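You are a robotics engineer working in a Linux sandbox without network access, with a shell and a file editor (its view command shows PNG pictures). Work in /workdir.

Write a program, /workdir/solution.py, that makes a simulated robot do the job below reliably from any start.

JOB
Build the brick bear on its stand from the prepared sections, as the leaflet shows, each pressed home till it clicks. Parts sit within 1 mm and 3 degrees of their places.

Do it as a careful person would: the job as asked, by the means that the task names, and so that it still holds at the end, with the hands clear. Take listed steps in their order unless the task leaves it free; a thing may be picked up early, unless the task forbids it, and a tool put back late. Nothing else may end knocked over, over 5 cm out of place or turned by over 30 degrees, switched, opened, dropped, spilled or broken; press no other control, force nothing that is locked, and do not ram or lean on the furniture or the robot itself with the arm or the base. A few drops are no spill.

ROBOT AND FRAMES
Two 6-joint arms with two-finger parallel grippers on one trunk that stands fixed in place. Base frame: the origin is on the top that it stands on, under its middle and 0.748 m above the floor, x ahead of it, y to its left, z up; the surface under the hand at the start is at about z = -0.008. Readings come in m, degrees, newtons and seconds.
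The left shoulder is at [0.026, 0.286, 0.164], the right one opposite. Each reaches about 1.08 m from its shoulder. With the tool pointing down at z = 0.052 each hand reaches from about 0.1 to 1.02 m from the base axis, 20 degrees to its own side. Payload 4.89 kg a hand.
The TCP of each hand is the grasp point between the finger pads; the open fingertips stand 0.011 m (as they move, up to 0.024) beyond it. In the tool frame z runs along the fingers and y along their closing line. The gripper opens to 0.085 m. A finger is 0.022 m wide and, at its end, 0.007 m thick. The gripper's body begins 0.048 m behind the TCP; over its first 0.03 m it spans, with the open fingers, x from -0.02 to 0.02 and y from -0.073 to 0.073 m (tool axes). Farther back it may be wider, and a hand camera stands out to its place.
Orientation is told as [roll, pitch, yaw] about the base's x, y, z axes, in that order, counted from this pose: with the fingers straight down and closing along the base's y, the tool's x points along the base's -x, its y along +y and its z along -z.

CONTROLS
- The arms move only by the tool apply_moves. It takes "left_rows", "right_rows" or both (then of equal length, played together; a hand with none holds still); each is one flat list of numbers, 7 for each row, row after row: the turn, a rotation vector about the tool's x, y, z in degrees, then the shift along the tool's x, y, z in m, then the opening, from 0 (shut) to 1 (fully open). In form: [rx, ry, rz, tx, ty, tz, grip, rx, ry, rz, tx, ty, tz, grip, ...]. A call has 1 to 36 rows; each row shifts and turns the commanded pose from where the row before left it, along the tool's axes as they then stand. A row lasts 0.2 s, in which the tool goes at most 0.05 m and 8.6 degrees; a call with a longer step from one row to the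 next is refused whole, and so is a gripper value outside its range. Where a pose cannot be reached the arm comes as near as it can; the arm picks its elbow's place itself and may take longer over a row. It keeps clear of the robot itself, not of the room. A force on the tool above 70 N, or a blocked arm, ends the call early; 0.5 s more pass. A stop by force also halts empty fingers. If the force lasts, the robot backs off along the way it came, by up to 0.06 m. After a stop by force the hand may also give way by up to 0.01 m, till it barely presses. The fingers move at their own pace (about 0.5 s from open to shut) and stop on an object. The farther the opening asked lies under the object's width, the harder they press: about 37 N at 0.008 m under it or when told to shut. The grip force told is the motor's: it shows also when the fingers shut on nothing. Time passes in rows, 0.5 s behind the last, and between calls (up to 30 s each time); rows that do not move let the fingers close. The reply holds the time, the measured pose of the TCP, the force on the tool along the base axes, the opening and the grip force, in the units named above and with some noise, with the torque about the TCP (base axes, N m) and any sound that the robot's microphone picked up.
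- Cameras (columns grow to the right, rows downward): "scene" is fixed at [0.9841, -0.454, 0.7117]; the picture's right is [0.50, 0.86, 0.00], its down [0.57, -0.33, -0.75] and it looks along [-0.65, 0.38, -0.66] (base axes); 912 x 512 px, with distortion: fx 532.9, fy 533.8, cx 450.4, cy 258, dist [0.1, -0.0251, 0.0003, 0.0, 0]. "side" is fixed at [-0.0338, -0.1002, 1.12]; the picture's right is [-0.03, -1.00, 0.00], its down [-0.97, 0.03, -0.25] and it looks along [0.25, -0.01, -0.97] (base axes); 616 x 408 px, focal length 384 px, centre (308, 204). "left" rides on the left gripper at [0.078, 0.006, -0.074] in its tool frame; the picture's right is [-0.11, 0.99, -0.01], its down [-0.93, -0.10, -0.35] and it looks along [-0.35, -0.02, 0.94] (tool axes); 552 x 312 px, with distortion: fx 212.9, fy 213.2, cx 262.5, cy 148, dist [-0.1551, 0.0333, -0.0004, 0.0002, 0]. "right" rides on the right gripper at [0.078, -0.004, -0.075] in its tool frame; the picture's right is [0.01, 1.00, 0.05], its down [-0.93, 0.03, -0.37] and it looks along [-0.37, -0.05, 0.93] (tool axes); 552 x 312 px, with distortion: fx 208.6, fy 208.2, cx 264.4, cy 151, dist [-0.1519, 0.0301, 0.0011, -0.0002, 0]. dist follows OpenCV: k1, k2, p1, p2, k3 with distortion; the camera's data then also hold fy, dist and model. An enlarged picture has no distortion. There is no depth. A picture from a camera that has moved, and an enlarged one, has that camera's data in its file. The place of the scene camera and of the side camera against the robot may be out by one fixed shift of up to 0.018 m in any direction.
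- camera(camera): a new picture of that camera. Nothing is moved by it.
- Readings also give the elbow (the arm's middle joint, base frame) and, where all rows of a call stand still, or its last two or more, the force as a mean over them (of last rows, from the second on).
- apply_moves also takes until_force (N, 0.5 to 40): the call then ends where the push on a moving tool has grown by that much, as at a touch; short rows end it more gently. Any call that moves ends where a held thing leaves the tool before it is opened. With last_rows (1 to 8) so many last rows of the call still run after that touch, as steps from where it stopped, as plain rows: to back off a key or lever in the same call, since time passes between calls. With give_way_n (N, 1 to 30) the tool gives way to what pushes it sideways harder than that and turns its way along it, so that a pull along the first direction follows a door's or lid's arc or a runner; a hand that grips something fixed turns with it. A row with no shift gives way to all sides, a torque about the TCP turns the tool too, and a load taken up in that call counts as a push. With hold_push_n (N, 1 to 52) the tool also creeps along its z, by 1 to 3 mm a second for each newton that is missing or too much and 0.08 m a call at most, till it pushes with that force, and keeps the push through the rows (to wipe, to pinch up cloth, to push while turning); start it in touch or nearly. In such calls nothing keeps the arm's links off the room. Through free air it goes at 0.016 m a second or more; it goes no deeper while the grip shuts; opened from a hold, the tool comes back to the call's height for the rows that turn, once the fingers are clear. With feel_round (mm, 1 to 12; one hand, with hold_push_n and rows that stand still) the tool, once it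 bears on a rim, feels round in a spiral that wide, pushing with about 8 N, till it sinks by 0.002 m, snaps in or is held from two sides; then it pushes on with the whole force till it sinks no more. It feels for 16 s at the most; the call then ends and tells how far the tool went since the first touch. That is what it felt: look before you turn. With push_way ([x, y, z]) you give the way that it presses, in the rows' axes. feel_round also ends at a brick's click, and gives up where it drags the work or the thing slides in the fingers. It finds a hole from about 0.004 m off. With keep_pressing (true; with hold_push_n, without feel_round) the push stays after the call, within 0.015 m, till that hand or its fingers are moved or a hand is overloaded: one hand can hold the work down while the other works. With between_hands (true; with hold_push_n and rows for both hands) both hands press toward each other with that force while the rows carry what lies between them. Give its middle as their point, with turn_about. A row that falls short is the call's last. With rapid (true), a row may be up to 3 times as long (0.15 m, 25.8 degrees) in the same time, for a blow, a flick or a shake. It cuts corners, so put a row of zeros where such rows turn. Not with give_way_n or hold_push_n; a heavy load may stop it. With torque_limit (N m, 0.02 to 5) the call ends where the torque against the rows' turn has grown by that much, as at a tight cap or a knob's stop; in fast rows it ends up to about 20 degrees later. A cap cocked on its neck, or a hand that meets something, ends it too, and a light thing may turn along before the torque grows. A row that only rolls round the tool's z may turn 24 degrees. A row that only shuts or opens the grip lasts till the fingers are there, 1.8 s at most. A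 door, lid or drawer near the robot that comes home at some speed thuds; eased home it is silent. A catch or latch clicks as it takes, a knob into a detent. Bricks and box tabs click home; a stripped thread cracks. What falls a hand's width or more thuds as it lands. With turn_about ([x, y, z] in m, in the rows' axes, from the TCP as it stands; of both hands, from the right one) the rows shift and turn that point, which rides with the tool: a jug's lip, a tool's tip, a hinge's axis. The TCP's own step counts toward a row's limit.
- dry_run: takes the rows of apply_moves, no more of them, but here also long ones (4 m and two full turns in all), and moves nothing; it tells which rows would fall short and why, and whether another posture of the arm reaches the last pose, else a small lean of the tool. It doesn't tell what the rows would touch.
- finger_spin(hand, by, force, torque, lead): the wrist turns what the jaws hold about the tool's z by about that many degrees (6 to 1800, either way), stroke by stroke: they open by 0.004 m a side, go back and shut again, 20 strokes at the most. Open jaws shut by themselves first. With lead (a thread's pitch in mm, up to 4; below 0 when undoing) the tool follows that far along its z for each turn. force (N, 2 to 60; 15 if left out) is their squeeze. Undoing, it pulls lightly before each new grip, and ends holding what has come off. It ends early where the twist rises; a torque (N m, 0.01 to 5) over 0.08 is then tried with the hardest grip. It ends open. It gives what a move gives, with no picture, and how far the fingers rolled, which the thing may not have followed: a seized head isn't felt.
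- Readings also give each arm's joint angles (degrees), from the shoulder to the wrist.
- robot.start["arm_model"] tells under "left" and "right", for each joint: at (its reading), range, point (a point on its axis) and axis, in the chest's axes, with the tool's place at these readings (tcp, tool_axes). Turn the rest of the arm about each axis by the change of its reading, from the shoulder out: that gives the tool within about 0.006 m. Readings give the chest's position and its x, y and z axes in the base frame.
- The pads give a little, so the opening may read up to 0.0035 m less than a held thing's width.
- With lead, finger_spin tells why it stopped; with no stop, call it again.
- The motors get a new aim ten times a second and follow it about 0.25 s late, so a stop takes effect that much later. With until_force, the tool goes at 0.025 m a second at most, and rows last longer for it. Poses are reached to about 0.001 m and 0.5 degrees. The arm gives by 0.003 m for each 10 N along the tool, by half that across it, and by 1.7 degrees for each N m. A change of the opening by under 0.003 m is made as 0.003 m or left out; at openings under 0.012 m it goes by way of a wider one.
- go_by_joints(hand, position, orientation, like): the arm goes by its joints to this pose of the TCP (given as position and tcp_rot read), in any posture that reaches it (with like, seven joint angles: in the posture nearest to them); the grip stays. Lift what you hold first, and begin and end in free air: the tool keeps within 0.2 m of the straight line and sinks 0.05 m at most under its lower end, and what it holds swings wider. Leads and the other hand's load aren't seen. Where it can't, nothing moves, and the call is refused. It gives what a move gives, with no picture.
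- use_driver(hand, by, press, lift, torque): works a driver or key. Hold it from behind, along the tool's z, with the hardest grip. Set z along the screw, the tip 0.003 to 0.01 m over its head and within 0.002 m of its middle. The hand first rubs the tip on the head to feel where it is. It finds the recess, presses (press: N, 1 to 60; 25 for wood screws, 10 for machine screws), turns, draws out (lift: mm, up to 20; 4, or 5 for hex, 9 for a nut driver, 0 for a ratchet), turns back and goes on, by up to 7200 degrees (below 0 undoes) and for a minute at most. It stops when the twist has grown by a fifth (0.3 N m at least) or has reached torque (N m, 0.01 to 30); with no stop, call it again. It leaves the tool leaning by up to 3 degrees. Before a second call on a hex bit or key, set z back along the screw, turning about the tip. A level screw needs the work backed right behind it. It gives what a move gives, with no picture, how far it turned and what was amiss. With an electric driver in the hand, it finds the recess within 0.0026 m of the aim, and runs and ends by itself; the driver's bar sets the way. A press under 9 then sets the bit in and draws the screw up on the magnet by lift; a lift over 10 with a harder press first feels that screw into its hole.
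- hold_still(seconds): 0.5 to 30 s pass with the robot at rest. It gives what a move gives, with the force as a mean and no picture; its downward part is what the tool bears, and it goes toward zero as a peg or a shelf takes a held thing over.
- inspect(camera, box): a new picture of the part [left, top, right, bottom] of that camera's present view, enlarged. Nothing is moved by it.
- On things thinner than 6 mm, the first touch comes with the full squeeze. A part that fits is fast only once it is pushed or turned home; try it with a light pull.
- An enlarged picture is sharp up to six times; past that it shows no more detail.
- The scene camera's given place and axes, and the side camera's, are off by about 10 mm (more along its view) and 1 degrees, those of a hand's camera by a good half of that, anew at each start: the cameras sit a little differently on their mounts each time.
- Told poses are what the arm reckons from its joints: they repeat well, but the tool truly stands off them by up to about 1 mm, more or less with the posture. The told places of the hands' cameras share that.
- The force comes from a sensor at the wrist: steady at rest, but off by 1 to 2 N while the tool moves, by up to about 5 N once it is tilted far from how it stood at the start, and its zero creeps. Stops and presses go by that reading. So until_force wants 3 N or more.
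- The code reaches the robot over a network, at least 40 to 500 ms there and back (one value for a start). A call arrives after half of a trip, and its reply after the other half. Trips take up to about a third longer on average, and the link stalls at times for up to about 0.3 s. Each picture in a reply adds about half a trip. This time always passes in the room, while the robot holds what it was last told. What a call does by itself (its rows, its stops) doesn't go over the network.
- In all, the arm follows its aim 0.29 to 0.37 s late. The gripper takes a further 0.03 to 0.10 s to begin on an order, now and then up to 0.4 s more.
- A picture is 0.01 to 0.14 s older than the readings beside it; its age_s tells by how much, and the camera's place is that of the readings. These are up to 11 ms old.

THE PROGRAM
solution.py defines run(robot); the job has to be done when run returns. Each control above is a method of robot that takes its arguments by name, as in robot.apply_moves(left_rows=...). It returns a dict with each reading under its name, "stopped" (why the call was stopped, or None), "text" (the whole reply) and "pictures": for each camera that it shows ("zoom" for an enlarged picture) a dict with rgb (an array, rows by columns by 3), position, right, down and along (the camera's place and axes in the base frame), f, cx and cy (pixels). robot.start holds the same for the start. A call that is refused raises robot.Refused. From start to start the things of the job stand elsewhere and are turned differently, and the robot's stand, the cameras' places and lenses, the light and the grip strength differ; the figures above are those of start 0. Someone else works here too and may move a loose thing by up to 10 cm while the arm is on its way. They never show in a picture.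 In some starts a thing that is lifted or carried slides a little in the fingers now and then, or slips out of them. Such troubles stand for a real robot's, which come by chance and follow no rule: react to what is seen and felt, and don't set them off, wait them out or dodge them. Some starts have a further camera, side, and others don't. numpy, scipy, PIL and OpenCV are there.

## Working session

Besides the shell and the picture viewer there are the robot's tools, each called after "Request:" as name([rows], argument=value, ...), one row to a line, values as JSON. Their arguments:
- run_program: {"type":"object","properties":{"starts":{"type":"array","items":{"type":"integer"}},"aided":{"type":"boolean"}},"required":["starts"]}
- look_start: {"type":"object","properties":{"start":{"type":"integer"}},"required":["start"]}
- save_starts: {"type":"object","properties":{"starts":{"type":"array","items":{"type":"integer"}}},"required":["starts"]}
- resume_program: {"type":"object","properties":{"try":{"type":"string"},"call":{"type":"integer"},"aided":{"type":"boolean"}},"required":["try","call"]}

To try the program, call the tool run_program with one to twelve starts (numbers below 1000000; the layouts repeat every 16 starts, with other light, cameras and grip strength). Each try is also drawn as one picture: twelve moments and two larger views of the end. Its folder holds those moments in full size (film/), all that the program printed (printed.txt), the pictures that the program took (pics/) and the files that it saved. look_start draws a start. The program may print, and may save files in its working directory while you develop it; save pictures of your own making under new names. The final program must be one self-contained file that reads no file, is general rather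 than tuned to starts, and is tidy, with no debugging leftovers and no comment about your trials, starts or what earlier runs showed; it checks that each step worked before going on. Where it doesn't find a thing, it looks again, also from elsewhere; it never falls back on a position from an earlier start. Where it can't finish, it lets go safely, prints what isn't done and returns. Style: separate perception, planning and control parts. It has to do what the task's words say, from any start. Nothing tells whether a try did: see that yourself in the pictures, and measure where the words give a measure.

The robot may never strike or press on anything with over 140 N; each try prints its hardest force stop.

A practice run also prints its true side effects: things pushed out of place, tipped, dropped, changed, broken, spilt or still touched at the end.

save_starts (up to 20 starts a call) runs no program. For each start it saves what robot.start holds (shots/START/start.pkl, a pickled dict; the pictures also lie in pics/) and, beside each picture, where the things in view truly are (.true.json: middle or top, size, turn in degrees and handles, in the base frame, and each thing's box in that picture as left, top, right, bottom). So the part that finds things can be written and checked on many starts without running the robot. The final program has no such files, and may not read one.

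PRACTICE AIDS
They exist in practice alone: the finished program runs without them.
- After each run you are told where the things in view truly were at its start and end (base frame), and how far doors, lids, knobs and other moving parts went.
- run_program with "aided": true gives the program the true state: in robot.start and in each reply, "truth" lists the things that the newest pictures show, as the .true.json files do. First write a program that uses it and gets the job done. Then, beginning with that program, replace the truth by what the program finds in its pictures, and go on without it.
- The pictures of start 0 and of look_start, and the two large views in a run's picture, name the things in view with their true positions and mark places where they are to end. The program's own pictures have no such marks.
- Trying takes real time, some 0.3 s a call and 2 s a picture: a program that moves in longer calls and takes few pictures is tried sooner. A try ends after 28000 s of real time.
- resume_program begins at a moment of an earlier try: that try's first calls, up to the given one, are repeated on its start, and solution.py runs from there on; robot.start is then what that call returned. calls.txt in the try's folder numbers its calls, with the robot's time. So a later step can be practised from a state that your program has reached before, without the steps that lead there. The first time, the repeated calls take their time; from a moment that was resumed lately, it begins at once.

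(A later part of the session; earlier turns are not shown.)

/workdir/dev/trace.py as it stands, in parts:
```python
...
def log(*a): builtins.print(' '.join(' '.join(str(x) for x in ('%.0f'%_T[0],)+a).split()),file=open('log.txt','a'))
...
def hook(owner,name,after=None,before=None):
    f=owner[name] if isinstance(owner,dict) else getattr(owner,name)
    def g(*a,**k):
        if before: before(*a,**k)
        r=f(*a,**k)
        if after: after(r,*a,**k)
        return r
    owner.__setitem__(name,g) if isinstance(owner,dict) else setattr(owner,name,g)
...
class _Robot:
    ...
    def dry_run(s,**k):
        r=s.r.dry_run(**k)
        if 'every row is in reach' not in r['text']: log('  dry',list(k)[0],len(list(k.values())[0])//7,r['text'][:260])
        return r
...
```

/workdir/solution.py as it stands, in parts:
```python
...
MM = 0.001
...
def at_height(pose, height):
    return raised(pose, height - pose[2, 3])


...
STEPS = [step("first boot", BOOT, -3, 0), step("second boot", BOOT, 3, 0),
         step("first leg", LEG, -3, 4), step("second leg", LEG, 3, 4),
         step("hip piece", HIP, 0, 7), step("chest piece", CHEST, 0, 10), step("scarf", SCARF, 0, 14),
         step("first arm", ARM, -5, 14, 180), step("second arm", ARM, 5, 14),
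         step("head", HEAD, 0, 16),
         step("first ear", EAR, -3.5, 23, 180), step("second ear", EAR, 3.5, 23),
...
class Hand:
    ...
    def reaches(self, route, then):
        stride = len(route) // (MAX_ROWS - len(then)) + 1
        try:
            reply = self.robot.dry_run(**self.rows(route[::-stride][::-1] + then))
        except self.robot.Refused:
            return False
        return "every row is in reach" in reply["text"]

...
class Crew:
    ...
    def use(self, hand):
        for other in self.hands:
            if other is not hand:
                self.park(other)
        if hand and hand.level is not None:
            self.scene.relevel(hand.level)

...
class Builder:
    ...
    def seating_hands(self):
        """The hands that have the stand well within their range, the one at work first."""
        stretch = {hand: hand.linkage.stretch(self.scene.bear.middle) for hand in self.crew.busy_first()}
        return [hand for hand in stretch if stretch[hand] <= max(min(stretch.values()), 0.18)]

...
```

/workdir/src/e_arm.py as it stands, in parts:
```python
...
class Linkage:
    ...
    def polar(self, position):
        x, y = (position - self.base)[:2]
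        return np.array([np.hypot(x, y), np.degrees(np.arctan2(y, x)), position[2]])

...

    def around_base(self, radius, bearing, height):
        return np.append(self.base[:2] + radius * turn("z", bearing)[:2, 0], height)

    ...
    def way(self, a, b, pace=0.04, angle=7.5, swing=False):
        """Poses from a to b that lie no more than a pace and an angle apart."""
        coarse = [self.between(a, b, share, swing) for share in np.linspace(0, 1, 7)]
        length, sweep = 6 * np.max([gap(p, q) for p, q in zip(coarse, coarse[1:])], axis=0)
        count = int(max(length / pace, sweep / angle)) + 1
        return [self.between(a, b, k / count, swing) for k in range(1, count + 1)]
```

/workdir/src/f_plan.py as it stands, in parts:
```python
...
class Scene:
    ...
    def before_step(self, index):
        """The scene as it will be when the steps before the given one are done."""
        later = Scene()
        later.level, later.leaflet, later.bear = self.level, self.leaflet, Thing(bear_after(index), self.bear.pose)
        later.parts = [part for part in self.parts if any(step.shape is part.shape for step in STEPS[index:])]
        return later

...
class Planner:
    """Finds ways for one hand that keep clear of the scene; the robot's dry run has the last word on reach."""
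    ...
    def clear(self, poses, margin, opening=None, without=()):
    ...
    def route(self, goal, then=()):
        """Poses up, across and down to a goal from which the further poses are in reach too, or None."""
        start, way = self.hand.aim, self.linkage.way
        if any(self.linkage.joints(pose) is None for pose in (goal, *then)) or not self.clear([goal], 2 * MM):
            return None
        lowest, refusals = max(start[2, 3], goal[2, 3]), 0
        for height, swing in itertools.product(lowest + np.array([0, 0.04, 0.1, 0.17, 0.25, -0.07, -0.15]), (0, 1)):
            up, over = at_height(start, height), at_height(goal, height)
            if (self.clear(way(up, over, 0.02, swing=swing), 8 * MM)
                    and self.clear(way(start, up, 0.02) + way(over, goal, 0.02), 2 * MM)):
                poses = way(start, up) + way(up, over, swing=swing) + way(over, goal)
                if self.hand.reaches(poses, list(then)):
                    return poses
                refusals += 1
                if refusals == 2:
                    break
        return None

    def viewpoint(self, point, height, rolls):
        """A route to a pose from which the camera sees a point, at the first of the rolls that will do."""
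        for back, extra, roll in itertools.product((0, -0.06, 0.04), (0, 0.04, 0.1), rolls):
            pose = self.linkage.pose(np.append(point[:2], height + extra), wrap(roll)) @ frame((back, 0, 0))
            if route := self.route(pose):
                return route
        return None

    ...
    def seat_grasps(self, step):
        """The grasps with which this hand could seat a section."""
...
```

```bash
cd /workdir && cut -c1-260 runs/024_start7/log.txt | grep -v "^[0-9]* id" | head -100
```

```text
3 park right
3 dry right_rows 33 right hand would fall short: row 16, 17, 18, 19, 20, 21, 22, 23, 24, 25, 26, 27, 28, 29, 30, 31, 32, 33 (row 16: the arm would meet the robot's body; short by 0.016 m and 9.0 degrees; another posture of the arm reaches the last pose)
16 SCAN ('left', ([419.5, 150.0, 340.1], -179.9, 179.9))
16 leaflet [[0.553, -0.218, 0.0], [0.578, 0.202, 0.0]]
44 ! left stopped in row 24 (left hand): the force on the tool changed by as much as was asked; the commanded pose now lies on the row's line, as far along as the tool got None [-0.6 0.3 0.8]
67 GAUGE [-2.94 -5.92 6.59 0.08 0.1 0.07] level -0.0042 [0.77 0.85 0.81 0.85] ('bear', np.float64(0.81), ([317.8, 4.1, -4.2], -103.4, 0.1))
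67 park left
67 dry left_rows 32 left hand would fall short: row 14, 15, 16, 17, 18, 19, 20, 21, 22, 23, 24, 25, 26, 27, 28, 29, 30, 31, 32 (row 14: the arm can't take that pose from this posture; short by 0.018 m and 14.0 degrees; another posture of the arm reaches the la
79 dry right_rows 28 right hand would fall short: row 13, 14, 15, 16, 26, 27, 28 (row 13: the arm can't take that pose from this posture; short by 0.026 m and 7.0 degrees; another posture of the arm reaches the last pose)
79 dry right_rows 28 right hand would fall short: row 13, 14, 15, 16, 27, 28 (row 13: the arm can't take that pose from this posture; short by 0.018 m and 1.0 degrees; another posture of the arm reaches the last pose)
96 ! right stopped in row 19 (right hand): the force on the tool changed by as much as was asked; the commanded pose now lies on the row's line, as far along as the tool got None [ 1.3 -0.1 0.9]
119 GAUGE [-2.53 0.62 -3.05 0.41 -0.33 -0.06] level -0.0043 [0.93 0.9 0.87 0.83] ('bear', np.float64(0.85), ([316.7, 3.8, -4.3], -103.3, 0.1))
119 park right
119 dry right_rows 34 right hand would fall short: row 15, 16, 17, 18, 19, 20, 21, 22, 23, 24, 25, 26, 27, 28, 29, 30, 31, 32, 33, 34 (row 15: the arm can't take that pose from this posture; short by 0.03 m and 2.0 degrees; another posture of the arm reaches t
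131 dry left_rows 33 left hand would fall short: row 10, 11, 12, 13, 14, 15, 16, 17, 18, 19, 20, 21, 22, 23, 24, 25, 26, 27, 28, 29, 30, 31, 32, 33 (row 10: joint 1 at its end (1 is at the shoulder); short by 0.009 m and 3.0 degrees; another posture of the arm
131 dry left_rows 30 left hand would fall short: row 8, 9, 10, 11, 12, 13, 14, 15, 16, 17, 18, 19, 20, 21, 22, 23, 24, 25, 26, 27, 28, 29, 30 (row 8: joint 1 at its end (1 is at the shoulder); short by 0.018 m and 3.0 degrees; another posture of the arm reache
131 dry right_rows 31 right hand would fall short: row 9, 10, 11, 12, 13, 14, 15, 16, 17, 18, 19, 20, 21, 22, 23, 24, 25, 26, 27, 28, 29, 30, 31 (row 9: joint 1 at its end (1 is at the shoulder); short by 0.033 m and 21.0 degrees; another posture of the arm re
131 dry right_rows 26 right hand would fall short: row 8, 9, 10, 11, 12, 13, 14, 15, 16, 17, 18, 19, 20, 21, 22, 23, 24, 25, 26 (row 8: joint 1 at its end (1 is at the shoulder); short by 0.017 m and 12.0 degrees; another posture of the arm reaches the last po
131 part chest piece ([502.1, 140.2, -4.3], -67.5, 0.0) AWKWARD
131 dry left_rows 32 left hand would fall short: row 10, 11, 12, 13, 14, 15, 16, 17, 18, 19, 20, 21, 22, 23, 24, 25, 26, 27, 28, 29, 30, 31, 32 (row 10: joint 1 at its end (1 is at the shoulder); short by 0.02 m and 10.0 degrees; another posture of the arm rea
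131 dry left_rows 30 left hand would fall short: row 9, 10, 11, 12, 13, 14, 15, 16, 17, 18, 19, 20, 21, 22, 23, 24, 25, 26, 27, 28, 29, 30 (row 9: joint 1 at its end (1 is at the shoulder); short by 0.037 m and 15.0 degrees; another posture of the arm reaches 
131 dry left_rows 34 left hand would fall short: row 10, 11, 12, 13, 14, 15, 16, 17, 18, 19, 20, 21, 22, 23, 24, 25, 26, 27, 28, 29, 30, 31, 32, 33, 34 (row 10: joint 1 at its end (1 is at the shoulder); short by 0.007 m and 2.0 degrees; another posture of the
131 part head ([435.3, -38.4, -4.3], 124.8, 0.0)
131 dry left_rows 26 left hand would fall short: row 8, 9, 10, 11, 12, 13, 14, 15, 16, 17, 18, 19, 20, 21, 22, 23, 24, 25, 26 (row 8: joint 1 at its end (1 is at the shoulder); short by 0.028 m and 4.0 degrees; another posture of the arm reaches the last pose)
131 dry left_rows 35 left hand would fall short: row 11, 12, 13, 14, 15, 16, 17, 18, 19, 20, 21, 22, 23, 24, 25, 26, 27, 28, 29, 30, 31, 32, 33, 34, 35 (row 11: joint 1 at its end (1 is at the shoulder); short by 0.033 m and 28.0 degrees; another posture of th
131 dry left_rows 30 left hand would fall short: row 7, 8, 9, 10, 11, 12, 13, 14, 15, 16, 17, 18, 19, 20, 21, 22, 23, 24, 25, 26, 27, 28, 29, 30 (row 7: joint 1 at its end (1 is at the shoulder); short by 0.01 m and 2.0 degrees; another posture of the arm reac
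131 part scarf ([246.9, -135.4, -4.3], 43.4, 0.0)
131 dry left_rows 31 left hand would fall short: row 9, 10, 11, 12, 13, 14, 15, 16, 17, 18, 19, 20, 21, 22, 23, 24, 25, 26, 27, 28, 29, 30, 31 (row 9: joint 1 at its end (1 is at the shoulder); short by 0.01 m and 3.0 degrees; another posture of the arm reache
131 dry left_rows 28 left hand would fall short: row 8, 9, 10, 11, 12, 13, 14, 15, 16, 17, 18, 19, 20, 21, 22, 23, 24, 25, 26, 27, 28 (row 8: joint 1 at its end (1 is at the shoulder); short by 0.04 m and 15.0 degrees; another posture of the arm reaches the la
131 dry left_rows 31 left hand would fall short: row 14, 15, 16, 17, 18, 19, 29, 30, 31 (row 14: joint 1 at its end (1 is at the shoulder); short by 0.031 m and 16.0 degrees; another posture of the arm reaches the last pose)
131 part boot ([391.8, 246.5, -4.3], 7.6, 0.0)
131 dry left_rows 31 left hand would fall short: row 9, 10, 11, 12, 13, 14, 15, 16, 17, 18, 19, 20, 21, 22, 23, 24, 25, 26, 27, 28, 29, 30, 31 (row 9: joint 1 at its end (1 is at the shoulder); short by 0.01 m and 3.0 degrees; another posture of the arm reache
131 dry left_rows 28 left hand would fall short: row 8, 9, 10, 11, 12, 13, 14, 15, 16, 17, 18, 19, 20, 21, 22, 23, 24, 25, 26, 27, 28 (row 8: joint 1 at its end (1 is at the shoulder); short by 0.04 m and 15.0 degrees; another posture of the arm reaches the la
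131 dry left_rows 35 left hand would fall short: row 13, 14, 15, 16, 17, 18, 19, 20, 21, 22, 23, 24, 25, 26, 27, 28, 29, 30, 31, 32, 33, 34, 35 (row 13: joint 1 at its end (1 is at the shoulder); short by 0.013 m and 2.0 degrees; another posture of the arm rea
131 part boot ([209.1, 175.8, -4.3], 62.3, 0.0)
131 dry left_rows 33 left hand would fall short: row 10, 11, 12, 13, 14, 15, 16, 17, 18, 19, 20, 21, 22, 23, 24, 25, 26, 27, 28, 29, 30, 31, 32, 33 (row 10: joint 1 at its end (1 is at the shoulder); short by 0.009 m and 3.0 degrees; another posture of the arm
131 dry left_rows 30 left hand would fall short: row 8, 9, 10, 11, 12, 13, 14, 15, 16, 17, 18, 19, 20, 21, 22, 23, 24, 25, 26, 27, 28, 29, 30 (row 8: joint 1 at its end (1 is at the shoulder); short by 0.018 m and 3.0 degrees; another posture of the arm reache
131 dry left_rows 25 left hand would fall short: row 6, 7, 8, 9, 10, 11, 12, 13, 14, 15, 16, 17, 18, 19, 20, 21, 22, 23, 24, 25 (row 6: joint 1 at its end (1 is at the shoulder); short by 0.039 m and 10.0 degrees; another posture of the arm reaches the last po
131 part hip piece ([307.7, -290.1, -4.3], -47.3, 0.0)
131 dry left_rows 32 left hand would fall short: row 10, 11, 12, 13, 14, 15, 16, 17, 18, 19, 20, 21, 22, 23, 24, 25, 26, 27, 28, 29, 30, 31, 32 (row 10: joint 1 at its end (1 is at the shoulder); short by 0.023 m and 12.0 degrees; another posture of the arm re
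131 dry left_rows 29 left hand would fall short: row 8, 9, 10, 11, 12, 13, 14, 15, 16, 17, 18, 19, 20, 21, 22, 23, 24, 25, 26, 27, 28, 29 (row 8: joint 1 at its end (1 is at the shoulder); short by 0.018 m and 3.0 degrees; another posture of the arm reaches th
131 dry left_rows 31 left hand would fall short: row 8, 9, 10, 11, 12, 13, 14, 15, 16, 17, 18, 19, 20, 21, 22, 23, 24, 25, 26, 27, 28, 29, 30, 31 (row 8: joint 1 at its end (1 is at the shoulder); short by 0.028 m and 14.0 degrees; another posture of the arm r
131 part leg ([436.5, -151.7, -4.3], 67.0, 0.0)
131 dry left_rows 29 left hand would fall short: row 9, 10, 11, 12, 13, 14, 15, 16, 17, 18, 19, 20, 21, 22, 23, 24, 25, 26, 27, 28, 29 (row 9: joint 1 at its end (1 is at the shoulder); short by 0.029 m and 17.0 degrees; another posture of the arm reaches the 
131 dry left_rows 36 left hand would fall short: row 10, 11, 12, 13, 14, 15, 16, 17, 18, 19, 20, 21, 22, 23, 24, 25, 26, 27, 28, 29, 30, 31, 32, 33, 34, 35, 36 (row 10: joint 1 at its end (1 is at the shoulder); short by 0.021 m and 4.0 degrees; another postur
131 dry right_rows 36 right hand would fall short: row 11, 12, 13, 14, 15, 16, 17, 18, 19, 20, 21, 22, 23, 24, 25, 26, 27, 28, 29, 30, 31, 32, 33, 34, 35, 36 (row 11: joint 1 at its end (1 is at the shoulder); short by 0.022 m and 12.0 degrees; another posture
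131 dry right_rows 27 right hand would fall short: row 9, 10, 11, 12, 13, 14, 15, 16, 17, 18, 19, 20, 21, 22, 23, 24, 25, 26, 27 (row 9: joint 1 at its end (1 is at the shoulder); short by 0.019 m and 14.0 degrees; another posture of the arm reaches the last p
131 part arm ([255.8, 449.4, -4.3], -103.2, 0.0) AWKWARD
131 dry left_rows 32 left hand would fall short: row 10, 11, 12, 13, 14, 15, 16, 17, 18, 19, 20, 21, 22, 23, 24, 25, 26, 27, 28, 29, 30, 31, 32 (row 10: joint 1 at its end (1 is at the shoulder); short by 0.023 m and 12.0 degrees; another posture of the arm re
131 dry left_rows 29 left hand would fall short: row 8, 9, 10, 11, 12, 13, 14, 15, 16, 17, 18, 19, 20, 21, 22, 23, 24, 25, 26, 27, 28, 29 (row 8: joint 1 at its end (1 is at the shoulder); short by 0.018 m and 3.0 degrees; another posture of the arm reaches th
131 dry left_rows 26 left hand would fall short: row 18, 19, 20, 21, 22, 23, 24, 25, 26 (row 18: the arm would meet the robot's body; short by 0.032 m and 22.0 degrees; another posture of the arm reaches the last pose)
131 part leg ([338.0, 352.1, -4.3], 34.4, 0.0)
131 dry left_rows 32 left hand would fall short: row 10, 11, 12, 13, 14, 15, 16, 17, 18, 19, 20, 21, 22, 23, 24, 25, 26, 27, 28, 29, 30, 31, 32 (row 10: joint 1 at its end (1 is at the shoulder); short by 0.009 m and 3.0 degrees; another posture of the arm rea
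131 dry left_rows 30 left hand would fall short: row 9, 10, 11, 12, 13, 14, 15, 16, 17, 18, 19, 20, 21, 22, 23, 24, 25, 26, 27, 28, 29, 30 (row 9: joint 1 at its end (1 is at the shoulder); short by 0.028 m and 7.0 degrees; another posture of the arm reaches t
131 dry left_rows 29 left hand would fall short: row 7, 8, 9, 10, 11, 12, 13, 14, 15, 16, 17, 18, 19, 20, 21, 22, 23, 24, 25, 26, 27, 28, 29 (row 7: joint 1 at its end (1 is at the shoulder); short by 0.017 m and 3.0 degrees; another posture of the arm reaches
131 part hat ([345.2, -178.7, -4.3], 9.7, 0.0)
131 dry left_rows 29 left hand would fall short: row 9, 10, 11, 12, 13, 14, 15, 16, 17, 18, 19, 20, 21, 22, 23, 24, 25, 26, 27, 28, 29 (row 9: joint 1 at its end (1 is at the shoulder); short by 0.029 m and 17.0 degrees; another posture of the arm reaches the 
131 dry left_rows 36 left hand would fall short: row 10, 11, 12, 13, 14, 15, 16, 17, 18, 19, 20, 21, 22, 23, 24, 25, 26, 27, 28, 29, 30, 31, 32, 33, 34, 35, 36 (row 10: joint 1 at its end (1 is at the shoulder); short by 0.021 m and 4.0 degrees; another postur
131 dry left_rows 32 left hand would fall short: row 12, 13, 14, 15, 16, 17, 18, 19, 20, 21, 22, 23, 24, 25, 26, 27, 28, 29, 30, 31, 32 (row 12: joint 1 at its end (1 is at the shoulder); short by 0.011 m and 4.0 degrees; another posture of the arm reaches the
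131 part arm ([280.6, 168.9, -4.3], 144.0, 0.0)
131 dry left_rows 31 left hand would fall short: row 10, 11, 12, 13, 14, 15, 16, 17, 18, 19, 20, 21, 22, 23, 24, 25, 26, 27, 28, 29, 30, 31 (row 10: joint 1 at its end (1 is at the shoulder); short by 0.031 m and 24.0 degrees; another posture of the arm reache
131 dry left_rows 28 left hand would fall short: row 8, 9, 10, 11, 12, 13, 14, 15, 16, 17, 18, 19, 20, 21, 22, 23, 24, 25, 26, 27, 28 (row 8: joint 1 at its end (1 is at the shoulder); short by 0.029 m and 7.0 degrees; another posture of the arm reaches the la
131 dry right_rows 36 right hand would fall short: row 10, 11, 12, 13, 14, 15, 16, 17, 18, 19, 20, 21, 22, 23, 24, 25, 26, 27, 28, 29, 30, 31, 32, 33, 34, 35, 36 (row 10: joint 1 at its end (1 is at the shoulder); short by 0.006 m and 2.0 degrees; another post
131 dry right_rows 36 right hand would fall short: row 12, 13, 14, 15, 16, 17, 18, 19, 20, 21, 22, 23, 24, 25, 26, 27, 28, 29, 30, 31, 32, 33, 34, 35, 36 (row 12: joint 1 at its end (1 is at the shoulder); short by 0.02 m and 16.0 degrees; another posture of t
131 part ear ([511.9, -275.8, -4.3], 21.6, 0.0) AWKWARD
131 dry left_rows 31 left hand would fall short: row 10, 11, 12, 13, 14, 15, 16, 17, 18, 19, 20, 21, 22, 23, 24, 25, 26, 27, 28, 29, 30, 31 (row 10: joint 1 at its end (1 is at the shoulder); short by 0.031 m and 24.0 degrees; another posture of the arm reache
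131 dry left_rows 28 left hand would fall short: row 8, 9, 10, 11, 12, 13, 14, 15, 16, 17, 18, 19, 20, 21, 22, 23, 24, 25, 26, 27, 28 (row 8: joint 1 at its end (1 is at the shoulder); short by 0.029 m and 7.0 degrees; another posture of the arm reaches the la
131 dry right_rows 36 right hand would fall short: row 10, 11, 12, 13, 14, 15, 16, 17, 18, 19, 20, 21, 22, 23, 24, 25, 26, 27, 28, 29, 30, 31, 32, 33, 34, 35, 36 (row 10: joint 1 at its end (1 is at the shoulder); short by 0.006 m and 2.0 degrees; another post
131 dry right_rows 36 right hand would fall short: row 12, 13, 14, 15, 16, 17, 18, 19, 20, 21, 22, 23, 24, 25, 26, 27, 28, 29, 30, 31, 32, 33, 34, 35, 36 (row 12: joint 1 at its end (1 is at the shoulder); short by 0.02 m and 16.0 degrees; another posture of t
131 part ear ([427.8, 82.3, -4.3], 176.9, 0.0) AWKWARD
131 dry left_rows 34 left hand would fall short: row 12, 13, 14, 15, 16, 17, 18, 19, 20, 21, 22, 23, 24, 25, 26, 27, 28, 29, 30, 31, 32, 33, 34 (row 12: joint 1 at its end (1 is at the shoulder); short by 0.032 m and 5.0 degrees; another posture of the arm rea
131 PICK left ear ([427.8, 82.3, -4.2], 176.9, 0.0) roll 24 w 0.016
131 dry left_rows 33 left hand would fall short: row 12, 13, 14, 15, 16, 17, 18, 19, 20, 21, 22, 23, 24, 25, 26, 27, 28, 29, 30, 31, 32, 33 (row 12: joint 1 at its end (1 is at the shoulder); short by 0.032 m and 5.0 degrees; another posture of the arm reaches
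163 ## Setback: the fingers did not close well on the ear.
164 PICK left ear ([428.8, 82.2, -4.2], 177.0, 0.0) roll 24 w 0.016
170 SCAN ('left', ([429.1, 82.0, 279.5], 176.9, 179.9))
170 ## Setback: the ear is not where it was.
172 park left
172 dry left_rows 27 left hand would fall short: row 11, 12, 13, 14, 15, 16, 17, 18, 19, 20, 21, 22, 23, 24, 25, 26, 27 (row 11: the arm would meet the robot's body; short by 0.006 m and 4.0 degrees; another posture of the arm reaches the last pose)
181 dry left_rows 32 left hand would fall short: row 10, 11, 12, 13, 14, 15, 16, 17, 18, 19, 20, 21, 22, 23, 24, 25, 26, 27, 28, 29, 30, 31, 32 (row 10: joint 1 at its end (1 is at the shoulder); short by 0.007 m and 3.0 degrees; another posture of the arm rea
181 dry left_rows 35 left hand would fall short: row 10, 11, 12, 13, 14, 15, 16, 17, 18, 19, 20, 21, 22, 23, 24, 25, 26, 27, 28, 29, 30, 31, 32, 33, 34, 35 (row 10: joint 1 at its end (1 is at the shoulder); short by 0.023 m and 8.0 degrees; another posture of
181 dry right_rows 33 right hand would fall short: row 9, 10, 11, 12, 13, 14, 15, 16, 17, 18, 19, 20, 21, 22, 23, 24, 25, 26, 27, 28, 29, 30, 31, 32, 33 (row 9: joint 1 at its end (1 is at the shoulder); short by 0.019 m and 9.0 degrees; another posture of the
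181 dry right_rows 29 right hand would fall short: row 9, 10, 11, 12, 13, 14, 15, 16, 17, 18, 19, 20, 21, 22, 23, 24, 25, 26, 27, 28, 29 (row 9: joint 1 at its end (1 is at the shoulder); short by 0.037 m and 40.0 degrees; another posture of the arm reaches th
181 seatable first boot [('left', 2), ('right', 2)]
181 dry left_rows 26 left hand would fall short: row 8, 9, 10, 11, 12, 13, 14, 15, 16, 17, 18, 19, 20, 21, 22, 23, 24, 25, 26 (row 8: joint 1 at its end (1 is at the shoulder); short by 0.034 m and 33.0 degrees; another posture of the arm reaches the last pose
181 dry left_rows 31 left hand would fall short: row 8, 9, 10, 11, 12, 13, 14, 15, 16, 17, 18, 19, 20, 21, 22, 23, 24, 25, 26, 27, 28, 29, 30, 31 (row 8: joint 1 at its end (1 is at the shoulder); short by 0.01 m and 2.0 degrees; another posture of the arm rea
181 dry right_rows 31 right hand would fall short: row 9, 10, 11, 12, 13, 14, 15, 16, 17, 18, 19, 20, 21, 22, 23, 24, 25, 26, 27, 28, 29, 30, 31 (row 9: joint 1 at its end (1 is at the shoulder); short by 0.037 m and 28.0 degrees; another posture of the arm re
181 dry right_rows 29 right hand would fall short: row 9, 10, 11, 12, 13, 14, 15, 16, 17, 18, 19, 20, 21, 22, 23, 24, 25, 26, 27, 28, 29 (row 9: joint 1 at its end (1 is at the shoulder); short by 0.028 m and 25.0 degrees; another posture of the arm reaches th
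181 seatable second boot [('left', 2), ('right', 2)]
181 dry left_rows 31 left hand would fall short: row 10, 11, 12, 13, 14, 15, 16, 17, 18, 19, 20, 21, 22, 23, 24, 25, 26, 27, 28, 29, 30, 31 (row 10: joint 1 at its end (1 is at the shoulder); short by 0.013 m and 7.0 degrees; another posture of the arm reaches
181 dry left_rows 30 left hand would fall short: row 9, 10, 11, 12, 13, 14, 15, 16, 17, 18, 19, 20, 21, 22, 23, 24, 25, 26, 27, 28, 29, 30 (row 9: joint 1 at its end (1 is at the shoulder); short by 0.024 m and 9.0 degrees; another posture of the arm reaches t
181 dry right_rows 32 right hand would fall short: row 9, 10, 11, 12, 13, 14, 15, 16, 17, 18, 19, 20, 21, 22, 23, 24, 25, 26, 27, 28, 29, 30, 31, 32 (row 9: joint 1 at its end (1 is at the shoulder); short by 0.026 m and 14.0 degrees; another posture of the ar
181 dry right_rows 28 right hand would fall short: row 8, 9, 10, 11, 12, 13, 14, 15, 16, 17, 18, 19, 20, 21, 22, 23, 24, 25, 26, 27, 28 (row 8: joint 1 at its end (1 is at the shoulder); short by 0.014 m and 9.0 degrees; another posture of the arm reaches the 
181 seatable first leg [('left', 2), ('right', 2)]
181 dry left_rows 27 left hand would fall short: row 8, 9, 10, 11, 12, 13, 14, 15, 16, 17, 18, 19, 20, 21, 22, 23, 24, 25, 26, 27 (row 8: joint 1 at its end (1 is at the shoulder); short by 0.008 m and 3.0 degrees; another posture of the arm reaches the last p
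181 dry left_rows 32 left hand would fall short: row 9, 10, 11, 12, 13, 14, 15, 16, 17, 18, 19, 20, 21, 22, 23, 24, 25, 26, 27, 28, 29, 30, 31, 32 (row 9: joint 1 at its end (1 is at the shoulder); short by 0.028 m and 10.0 degrees; another posture of the arm 
181 dry right_rows 30 right hand would fall short: row 8, 9, 10, 11, 12, 13, 14, 15, 16, 17, 18, 19, 20, 21, 22, 23, 24, 25, 26, 27, 28, 29, 30 (row 8: joint 1 at its end (1 is at the shoulder); short by 0.004 m and 1.0 degrees; another posture of the arm reac
181 dry right_rows 27 right hand would fall short: row 9, 10, 11, 12, 13, 14, 15, 16, 17, 18, 19, 20, 21, 22, 23, 24, 25, 26, 27 (row 9: joint 1 at its end (1 is at the shoulder); short by 0.034 m and 41.0 degrees; another posture of the arm reaches the last p
181 seatable second leg [('left', 2), ('right', 2)]
181 dry left_rows 29 left hand would fall short: row 9, 10, 11, 12, 13, 14, 15, 16, 17, 18, 19, 20, 21, 22, 23, 24, 25, 26, 27, 28, 29 (row 9: joint 1 at its end (1 is at the shoulder); short by 0.019 m and 12.0 degrees; another posture of the arm reaches the 
```

```bash
cd /workdir && python3 - <<'E'
import re
p='src/f_plan.py'; s=open(p).read()
old=s[s.index("        lowest, refusals = max("):s.index("    def viewpoint")]
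new='''        lowest, refusals = max(start[2, 3], goal[2, 3]), 0
        swings = (True,) if self.linkage.cuts_base(start, goal) else (False, True)
        for height, swing in itertools.product(lowest + np.array([0, 0.04, 0.1, 0.17, 0.25, -0.07, -0.15]), swings):
            up, over = at_height(start, height), at_height(goal, height)
            if (self.clear(way(up, over, 0.02, swing=swing), 8 * MM)
                    and self.clear(way(start, up, 0.02) + way(over, goal, 0.02), 2 * MM)):
                poses = way(start, up) + way(up, over, swing=swing) + way(over, goal)
                if self.hand.reaches(poses, list(then)):
                    return poses
                refusals += 1
                if refusals == 3:
                    break
        return None

'''
s=s.replace(old,new); open(p,'w').write(s)
p='src/e_arm.py'; s=open(p).read()
s=s.replace('''    def around_base(''','''    def cuts_base(self, a, b):
        """Whether the straight line between two poses leads close by the arm's own base."""
        radii = [self.polar(point)[0] for point in np.linspace(a[:3, 3], b[:3, 3], 12)]
        return min(radii) < min(radii[0], radii[-1], 0.35) - 0.005

    def around_base(''')
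open(p,'w').write(s)
p='dev/trace.py'; s=open(p).read()
s=s.replace("""log('  dry',list(k)[0],len(list(k.values())[0])//7,r['text'][:260])""","""log('  dry',list(k)[0][0],len(list(k.values())[0])//7,r['text'].split('(',1)[-1][:52])""")
open(p,'w').write(s)
E
cat > dev/only_prep.py <<'E'
def _stop(b,step):
    sc=b.scene; b.crew.use(None)
    log('seatable',[''.join(h.side[0]+str(len(Planner(h,sc.before_step(i)).seat_grasps(st))) for h in b.seating_hands()) for i,st in enumerate(STEPS)])
    raise SystemExit
hook(Builder,'build',before=_stop)
E
cat > dev/lg.sh <<'E'
#!/bin/bash
# compact log view
for d in "$@"; do echo "== $d"; grep -E "GAUGE|AWKWARD|##|PICK|PUT|seatable|Traceback|cpu" $d/log.txt | grep -v "is home" | sed 's/np.float64//' | cut -c1-${W:-130}; echo "scans $(grep -c SCAN $d/log.txt)"; grep " dry " $d/log.txt | sed -E 's/^[0-9]+ dry (.) [0-9]+ row [0-9]+: /\1 /' | cut -c1-38 | sort | uniq -c | tr -s ' ' | tr '\n' ';'; echo; done
E
chmod +x dev/lg.sh
cat src/*.py dev/trace.py > solution.py && python3 -c "import solution" && echo ok
```

```text
ok
```

Request:
run_program(starts=[0,7,11,4])

```text
start 0: the program ran to its end; ended at 529 s after 372 calls; force stops 0; side effects: none; picture: runs/025_start0/film.png
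truly, at the start (base frame, m): weighted stand middle [0.253, -0.107, 0.001], turned -91.0 degrees; brick bear boot middle [0.292, -0.001, 0.005], turned 31.0 degrees; brick bear boot middle [0.141, 0.273, 0.005], turned -129.0 degrees; brick bear leg middle [0.099, -0.002, 0.002], turned -150.0 degrees; brick bear leg middle [0.256, -0.298, 0.002], turned -48.0 degrees; brick bear hip piece middle [0.52, -0.386, 0.002], turned 130.0 degrees; brick bear chest piece middle [0.425, 0.262, 0.005], turned -111.0 degrees; brick bear scarf middle [0.186, -0.328, -0.001], turned -162.0 degrees; brick bear arm middle [0.156, -0.191, 0.011], turned -95.0 degrees; brick bear arm middle [0.412, -0.174, 0.011], turned -149.0 degrees; brick bear head middle [0.406, 0.061, 0.015], turned -105.0 degrees; brick bear ear middle [0.244, 0.053, 0.001], turned 119.0 degrees; brick bear ear middle [0.285, -0.238, 0.001], turned -129.0 degrees; brick bear hat middle [0.072, -0.263, 0.005], turned -34.0 degrees; leaflet middle [0.574, -0.025, 0.118], turned -92.0 degrees
truly, at the end (base frame, m): weighted stand middle [0.253, -0.108, 0.001], turned -91.0 degrees; brick bear boot middle [0.245, -0.083, 0.021], turned -91.0 degrees; brick bear boot middle [0.244, -0.131, 0.021], turned -91.0 degrees; brick bear leg middle [0.099, -0.002, 0.002], turned -150.0 degrees; brick bear leg middle [0.256, -0.298, 0.002], turned -48.0 degrees; brick bear hip piece middle [0.52, -0.386, 0.002], turned 130.0 degrees; brick bear chest piece middle [0.425, 0.262, 0.005], turned -111.0 degrees; brick bear scarf middle [0.186, -0.328, -0.001], turned -162.0 degrees; brick bear arm middle [0.156, -0.191, 0.011], turned -95.0 degrees; brick bear arm middle [0.412, -0.174, 0.011], turned -149.0 degrees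; brick bear head middle [0.406, 0.061, 0.015], turned -105.0 degrees; brick bear ear middle [0.244, 0.053, 0.001], turned 119.0 degrees; brick bear ear middle [0.285, -0.238, 0.001], turned -129.0 degrees; brick bear hat middle [0.072, -0.263, 0.005], turned -34.0 degrees
Setback: the leg is not where it was.
Setback: the leg is not where it was.
Setback: the leg is not where it was.
Setback: the leg is not where it was.
Setback: the leg is not where it was.
Setback: the leg is not where it was.
Setback: the leg is not where it was.
Setback: the leg is not where it was.
Giving up: there were too many setbacks in a row.
Not done: first leg, second leg, hip piece, chest piece, scarf, first arm, second arm, head, first ear, second

start 7: the program ran to its end; ended at 548 s after 416 calls; force stops 0; side effects: none; picture: runs/025_start7/film.png
truly, at the start (base frame, m): weighted stand middle [0.318, 0.004, 0.005], turned -103.0 degrees; brick bear boot middle [0.217, 0.172, 0.009], turned 62.0 degrees; brick bear boot middle [0.393, 0.238, 0.009], turned 8.0 degrees; brick bear leg middle [0.338, 0.352, 0.006], turned -145.0 degrees; brick bear leg middle [0.438, -0.152, 0.006], turned -23.0 degrees; brick bear hip piece middle [0.309, -0.29, 0.006], turned -47.0 degrees; brick bear chest piece middle [0.503, 0.141, 0.009], turned -67.0 degrees; brick bear scarf middle [0.251, -0.138, 0.003], turned 43.0 degrees; brick bear arm middle [0.256, 0.449, 0.015], turned -103.0 degrees; brick bear arm middle [0.281, 0.169, 0.015], turned 144.0 degrees; brick bear head middle [0.44, -0.036, 0.019], turned 125.0 degrees; brick bear ear middle [0.429, 0.082, 0.005], turned -3.0 degrees; brick bear ear middle [0.514, -0.276, 0.005], turned 21.0 degrees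; brick bear hat middle [0.347, -0.178, 0.009], turned -81.0 degrees; leaflet middle [0.656, -0.01, 0.125], turned -93.0 degrees
truly, at the end (base frame, m): weighted stand middle [0.317, 0.005, 0.005], turned -103.0 degrees; brick bear boot middle [0.304, -0.017, 0.025], turned -104.0 degrees; brick bear boot middle [0.315, 0.03, 0.025], turned -104.0 degrees; brick bear leg middle [0.312, -0.019, 0.048], turned -103.0 degrees; brick bear leg middle [0.323, 0.028, 0.048], turned 77.0 degrees; brick bear hip piece middle [0.317, 0.005, 0.067], turned -103.0 degrees; brick bear chest piece middle [0.503, 0.141, 0.009], turned -67.0 degrees; brick bear scarf middle [0.251, -0.138, 0.003], turned 43.0 degrees; brick bear arm middle [0.256, 0.449, 0.015], turned -103.0 degrees; brick bear arm middle [0.281, 0.169, 0.015], turned 144.0 degrees; brick bear head middle [0.44, -0.036, 0.019], turned 125.0 degrees; brick bear ear middle [0.421, -0.241, 0.005], turned -90.0 degrees; brick bear ear middle [0.514, -0.276, 0.005], turned 21.0 degrees; brick bear hat middle [0.347, -0.178, 0.009], turned -81.0 degrees
Setback: the hip piece is not where it was.
Setback: no hand can take the chest piece to its seat.
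Setback: no hand can take the chest piece to its seat.
Setback: no hand can take the chest piece to its seat.
Setback: no hand can take the chest piece to its seat.
Setback: no hand can take the chest piece to its seat.
Setback: no hand can take the chest piece to its seat.
Setback: no hand can take the chest piece to its seat.
Setback: no hand can take the chest piece to its seat.
Giving up: there were too many setbacks in a row.
Not done: chest piece, scarf, first arm, second arm, head, first ear, second ear, hat.

start 11: the program ran to its end; ended at 898 s after 554 calls; force stops 0; side effects: none; picture: runs/025_start11/film.png
truly, at the start (base frame, m): weighted stand middle [0.123, 0.241, 0.005], turned 162.0 degrees; brick bear boot middle [0.331, 0.077, 0.01], turned 33.0 degrees; brick bear boot middle [0.394, -0.325, 0.01], turned 31.0 degrees; brick bear leg middle [0.231, -0.011, 0.007], turned -119.0 degrees; brick bear leg middle [0.383, -0.2, 0.007], turned 101.0 degrees; brick bear hip piece middle [0.431, -0.042, 0.007], turned 79.0 degrees; brick bear chest piece middle [0.439, 0.232, 0.01], turned 2.0 degrees; brick bear scarf middle [0.3, -0.104, 0.004], turned 56.0 degrees; brick bear arm middle [0.307, -0.018, 0.016], turned 158.0 degrees; brick bear arm middle [0.244, 0.38, 0.016], turned -13.0 degrees; brick bear head middle [0.288, 0.176, 0.02], turned -14.0 degrees; brick bear ear middle [0.382, 0.307, 0.006], turned 3.0 degrees; brick bear ear middle [0.13, 0.109, 0.006], turned -163.0 degrees; brick bear hat middle [0.223, -0.132, 0.009], turned -89.0 degrees; leaflet middle [0.618, 0.067, 0.129], turned -86.0 degrees
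truly, at the end (base frame, m): weighted stand middle [0.042, 0.222, 0.005], turned 160.0 degrees; brick bear boot middle [0.067, 0.222, 0.026], turned 160.0 degrees; brick bear boot middle [0.022, 0.238, 0.026], turned 160.0 degrees; brick bear leg middle [0.065, 0.214, 0.049], turned -20.0 degrees; brick bear leg middle [0.02, 0.231, 0.049], turned -110.0 degrees; brick bear hip piece middle [0.042, 0.222, 0.068], turned 160.0 degrees; brick bear chest piece middle [0.439, 0.232, 0.01], turned 2.0 degrees; brick bear scarf middle [0.219, 0.08, 0.004], turned 0.0 degrees; brick bear arm middle [0.307, -0.018, 0.016], turned 158.0 degrees; brick bear arm middle [0.244, 0.38, 0.016], turned -13.0 degrees; brick bear head middle [0.288, 0.176, 0.02], turned -14.0 degrees; brick bear ear middle [0.381, 0.04, 0.006], turned 90.0 degrees; brick bear ear middle [0.13, 0.109, 0.006], turned -163.0 degrees; brick bear hat middle [0.223, -0.132, 0.009], turned -89.0 degrees
Setback: the boot slid in the fingers.
Setback: the leg slid in the fingers.
Setback: the leg slid in the fingers.
Setback: the right arm was stopped: stopped in row 5 (right hand): the held thing left the tool; the commanded
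Setback: no hand can take the chest piece to its seat.
Setback: no hand can take the chest piece to its seat.
Setback: no hand can take the chest piece to its seat.
Setback: no hand can take the chest piece to its seat.
Setback: no hand can take the chest piece to its seat.
Setback: no hand can take the chest piece to its seat.
Setback: no hand can take the chest piece to its seat.
Setback: no hand can take the chest piece to its seat.
Giving up: there were too many setbacks in a row.
Not done: chest piece, scarf, first arm, second arm, head, first ear, second ear, hat.

start 4: the program ran to its end; ended at 1201 s after 735 calls; force stops 0; side effects: none; picture: runs/025_start4/film.png
truly, at the start (base frame, m): weighted stand middle [0.398, -0.3, 0.0], turned -174.0 degrees; brick bear boot middle [0.377, 0.142, 0.005], turned -12.0 degrees; brick bear boot middle [0.164, -0.043, 0.005], turned -134.0 degrees; brick bear leg middle [0.21, -0.223, 0.001], turned 79.0 degrees; brick bear leg middle [0.213, -0.084, 0.001], turned -163.0 degrees; brick bear hip piece middle [0.292, -0.104, 0.001], turned -40.0 degrees; brick bear chest piece middle [0.354, 0.019, 0.005], turned 14.0 degrees; brick bear scarf middle [0.277, -0.414, -0.002], turned 19.0 degrees; brick bear arm middle [0.243, 0.027, 0.01], turned 76.0 degrees; brick bear arm middle [0.405, 0.252, 0.01], turned -115.0 degrees; brick bear head middle [0.252, 0.192, 0.014], turned -26.0 degrees; brick bear ear middle [0.124, 0.292, 0.001], turned -168.0 degrees; brick bear ear middle [0.285, 0.349, 0.001], turned 54.0 degrees; brick bear hat middle [0.485, -0.025, 0.004], turned 66.0 degrees; leaflet middle [0.623, -0.036, 0.129], turned -89.0 degrees
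truly, at the end (base frame, m): weighted stand middle [0.398, -0.3, 0.0], turned -174.0 degrees; brick bear boot middle [0.36, 0.18, 0.005], turned -180.0 degrees; brick bear boot middle [0.38, -0.159, 0.005], turned -90.0 degrees; brick bear leg middle [0.401, -0.08, 0.001], turned 90.0 degrees; brick bear leg middle [0.213, -0.084, 0.001], turned -163.0 degrees; brick bear hip piece middle [0.292, -0.104, 0.001], turned -40.0 degrees; brick bear chest piece middle [0.354, 0.019, 0.005], turned 14.0 degrees; brick bear scarf middle [0.201, 0.1, -0.002], turned 0.0 degrees; brick bear arm middle [0.243, 0.027, 0.01], turned 76.0 degrees; brick bear arm middle [0.405, 0.252, 0.01], turned -115.0 degrees; brick bear head middle [0.252, 0.192, 0.014], turned -26.0 degrees; brick bear ear middle [0.301, 0.099, 0.001], turned 180.0 degrees; brick bear ear middle [0.22, -0.18, 0.001], turned 90.0 degrees; brick bear hat middle [0.485, -0.025, 0.004], turned 66.0 degrees
Setback: the scarf lies otherwise than was planned for.
Setback: no hand can take the boot to its seat.
Setback: no hand can take the boot to its seat.
Setback: no hand can take the boot to its seat.
Setback: no hand can take the boot to its seat.
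Setback: no hand can take the boot to its seat.
Setback: no hand can take the boot to its seat.
Setback: no hand can take the boot to its seat.
Setback: no hand can take the boot to its seat.
Giving up: there were too many setbacks in a row.
Not done: first boot, second boot, first leg, second leg, hip piece, chest piece, scarf, first arm, second arm
```

```bash
cd /workdir && W=100 dev/lg.sh runs/025_start0 runs/025_start4 | uniq | awk '!s[substr($0,index($0," "))]++' | head -60; grep -A8 "PICK left leg\|PICK right leg" runs/025_start0/log.txt | head -14 | cut -c1-150
```

```text
== runs/025_start0
88 GAUGE [-1.48 -1.72 -3.03 0.37 0.55 -0.03] level -0.0080 [0.92 0.84 0.91 0.86] ('bear', (0.85), ([
148 GAUGE [4.04 7.72 7.51 0.05 0.45 0.14] level -0.0081 [0.91 0.9 0.87 0.85] ('bear', (0.86), ([252.
160 part scarf ([191.4, -334.9, -8.1], -161.5, 0.0) AWKWARD
160 part arm ([414.9, -173.7, -8.1], -148.5, 0.0) AWKWARD
160 PICK left boot ([288.5, 4.0, -8.0], 32.0, 0.0) roll 77 w 0.048
277 PICK right boot ([143.7, 266.2, -8.1], -129.0, 0.0) roll -21 w 0.048
370 PICK right leg ([98.8, -3.3, -8.1], 31.0, 0.0) roll -35 w 0.032
387 ## Setback: the leg is not where it was.
392 PICK right leg ([99.2, -1.5, -8.2], 30.0, 0.0) roll -36 w 0.032
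410 PICK right leg ([99.1, -1.5, -8.1], 29.9, 0.0) roll -36 w 0.032
426 PICK right leg ([98.8, -1.3, -8.1], 29.7, 0.0) roll -36 w 0.032
442 PICK right leg ([99.0, -1.6, -8.1], 29.8, 0.0) roll -36 w 0.032
459 PICK right leg ([98.9, -1.4, -8.1], 29.8, 0.0) roll -36 w 0.032
484 PICK right leg ([99.3, -1.7, -8.2], 30.0, 0.0) roll -36 w 0.032
502 PICK right leg ([98.9, -1.1, -8.1], 29.6, 0.0) roll -36 w 0.032
510 ## Giving up: there were too many setbacks in a row.
529 ## Not done: first leg, second leg, hip piece, chest piece, scarf, first arm, second arm, head, 
529 cpu 83.658408098
scans 12
 8 l the arm would meet the other arm; sh; 12 l the arm would meet the robot's body;;
== runs/025_start4
80 GAUGE [ 6.41 -0.55 -12.55 0.01 -0.16 -0.43] level -0.0091 [0.77 0.94 0.92 0.9 ] ('chest piece', (
133 GAUGE [ 1.14 -4.27 6.75 0.31 0.43 0.11] level -0.0086 [0.8 0.89 0.56 0.87] ('chest piece', (0.73
145 part leg ([212.2, -225.6, -8.6], -10.2, 0.0) AWKWARD
145 part scarf ([278.7, -413.8, -8.6], -70.4, 0.0) AWKWARD
145 part hat ([485.7, -25.4, -8.6], 66.4, 0.0) AWKWARD
145 part ear ([283.6, 347.9, -8.6], 53.9, 0.0) AWKWARD
145 part ear ([121.1, 290.7, -8.6], 12.2, 0.0) AWKWARD
145 PICK left leg ([212.2, -225.6, -9.1], -10.2, 0.0) roll -35 w 0.032
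186 PUT left ([401.2, -80.3, -9.1], 89.8, 0.0)
186 PICK left scarf ([278.7, -413.8, -9.1], -70.4, 0.0) roll -4 w 0.056
190 ## Setback: the scarf lies otherwise than was planned for.
191 PICK left scarf ([275.9, -410.5, -9.2], 19.5, 0.0) roll -4 w 0.048
216 PUT left ([200.7, 103.4, -9.1], -0.1, 0.0)
229 PICK right ear ([283.6, 347.9, -8.6], 53.9, 0.0) roll -10 w 0.016
272 PUT right ([219.9, -179.5, -8.6], 90.0, 0.0)
272 PICK right ear ([121.1, 290.7, -8.6], 12.2, 0.0) roll 28 w 0.024
298 PUT right ([300.5, 99.6, -8.6], 179.9, 0.0)
298 PICK right boot ([376.7, 149.8, -8.6], -11.1, 0.0) roll 30 w 0.032
323 PUT right ([381.1, -151.4, -8.6], 0.1, 0.0)
323 PICK right boot ([381.1, -151.4, -8.6], 0.1, 0.0) roll -20 w 0.048
351 PUT right ([392.6, 120.3, -8.6], 90.2, 0.0)
351 PICK right boot ([392.6, 120.3, -8.6], 90.2, 0.0) roll -46 w 0.032
379 PUT right ([360.2, 172.3, -8.6], -179.8, 0.0)
379 PICK right boot ([168.5, -49.8, -8.6], -134.1, 0.0) roll -9 w 0.048
404 PUT right ([387.6, -159.0, -8.6], -90.1, 0.0)
404 ## Setback: no hand can take the boot to its seat.
405 PICK right boot ([387.6, -159.0, -8.6], -90.1, 0.0) roll -20 w 0.032
432 PUT right ([419.8, 92.0, -8.6], -179.8, 0.0)
432 PICK right boot ([419.8, 92.0, -8.6], -179.8, 0.0) roll 48 w 0.032
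461 PUT right ([380.6, -167.9, -8.6], 179.9, 0.0)
461 PICK right boot ([380.6, -167.9, -8.6], 179.9, 0.0) roll -20 w 0.048
489 PUT right ([411.3, 100.2, -8.6], 89.8, 0.0)
489 PICK right boot ([411.3, 100.2, -8.6], 89.8, 0.0) roll -44 w 0.032
516 PUT right ([381.2, -151.8, -8.6], 0.0, 0.0)
518 PICK right boot ([381.2, -151.8, -8.6], 0.0, 0.0) roll -20 w 0.048
545 PUT right ([427.7, 99.8, -8.6], -89.8, 0.0)
545 PICK right boot ([427.7, 99.8, -8.6], -89.8, 0.0) roll 47 w 0.048
574 PUT right ([387.7, -159.9, -8.6], -90.3, 0.0)
370 PICK right leg ([98.8, -3.3, -8.1], 31.0, 0.0) roll -35 w 0.032
375 id 31 [103.0, -1.0, -8.0] 1 False None
379 SCAN ('right', ([98.9, -2.7, 279.3], -149.1, 179.9))
379 id 32 [443.0, 530.0, -8.0] 9 False None
379 id 33 [443.0, 530.0, -8.0] 1 True None
387 SCAN ('right', ([98.8, -2.8, 279.3], -28.9, 179.9))
387 id 34 [228.0, 578.0, -8.0] 9 False None
387 id 35 [228.0, 578.0, -8.0] 1 True None
387 id 36 [5.0, -5.0, -8.0] 9 False None
--
392 PICK right leg ([99.2, -1.5, -8.2], 30.0, 0.0) roll -36 w 0.032
399 id 39 [103.0, 1.0, -8.0] 1 False None
403 SCAN ('right', ([98.8, -1.7, 279.8], -149.9, 179.9))
403 id 40 [453.0, 530.0, -8.0] 9 False None
```

```bash
cd /workdir && sed -n 1,200p dev/lib.py | cut -c1-220; cat dev/m.py
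```

```text
import glob,pickle,sys,time,os
import numpy as np
from PIL import Image
np.set_printoptions(precision=2,suppress=True,linewidth=200)
for _f in sorted(glob.glob('/workdir/src/*.py')):
    exec(compile(open(_f).read(),_f,'exec'),globals())
SHAPES = [STAND, BOOT, LEG, HIP, CHEST, SCARF, ARM, HEAD, EAR, HAT]
BY={s.name:s for s in SHAPES}
def tshape(t):
    n=t['name'].replace('brick bear ','').replace('weighted ',''); return BY.get(n)
def tpose(t,flip=0):
    s=tshape(t); R=turn('z',t['yaw']+flip); p=np.array(t['centre'])-R@s.middle; p[2]=t['foot_top_z'][0]
    return frame(p,R)
def tposes(TT):
    out=[];na=0
    for t in TT:
        s=tshape(t)
        if s is None: continue
        out.append((s,tpose(t,180 if (s is ARM and na==0) else 0),t)); na+=s is ARM
    return out
def overlay(view,bodies,k=1):
    im=cv2.resize((view.rgb*255).astype(np.uint8),None,fx=k,fy=k,interpolation=cv2.INTER_CUBIC)
    for b in bodies:
        m=EdgeMatches(b,view,b.visible_edges(view),0.5*MM); a=m.agreement()
        for p,w in zip(view.project(transform(b.pose,m.points)),a):
            q=((p+.5)*k-.5)*16
            cv2.circle(im,(int(q[0]),int(q[1])),18,(0,255,255) if w>.35 else (255,0,255),-1,cv2.LINE_AA,4)
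    return im
def sheet(ims,cols,out):
    h=max(i.shape[0] for i in ims);w=max(i.shape[1] for i in ims)
    M=np.zeros((h*((len(ims)+cols-1)//cols),w*cols,3),np.uint8)
    for i,im in enumerate(ims): M[(i//cols)*h:(i//cols)*h+im.shape[0],(i%cols)*w:(i%cols)*w+im.shape[1]]=im
    Image.fromarray(M).save(out)
def pv(T): return np.concatenate([T[:3,3]*1000,to_rotvec(T[:3,:3])])
import sys,glob
from PIL import Image, ImageDraw
def montage(files,cols,out,rot=0,size=None,crop=None):
    ims=[Image.open(f).convert('RGB') for f in files]
    if crop: ims=[i.crop(crop) for i in ims]
    w,h=size or ims[0].size
    M=Image.new('RGB',(w*cols,h*((len(ims)+cols-1)//cols)))
    for i,(im,f) in enumerate(zip(ims,files)):
        im=im.rotate(rot).resize((w,h),Image.LANCZOS); ImageDraw.Draw(im).text((3,3),f.split('/')[-1][:-4],fill=(0,255,255))
        M.paste(im,((i%cols)*w,(i//cols)*h))
    M.save(out)
if __name__=='__main__':
    montage(sys.argv[3:],int(sys.argv[2]),sys.argv[1])
```

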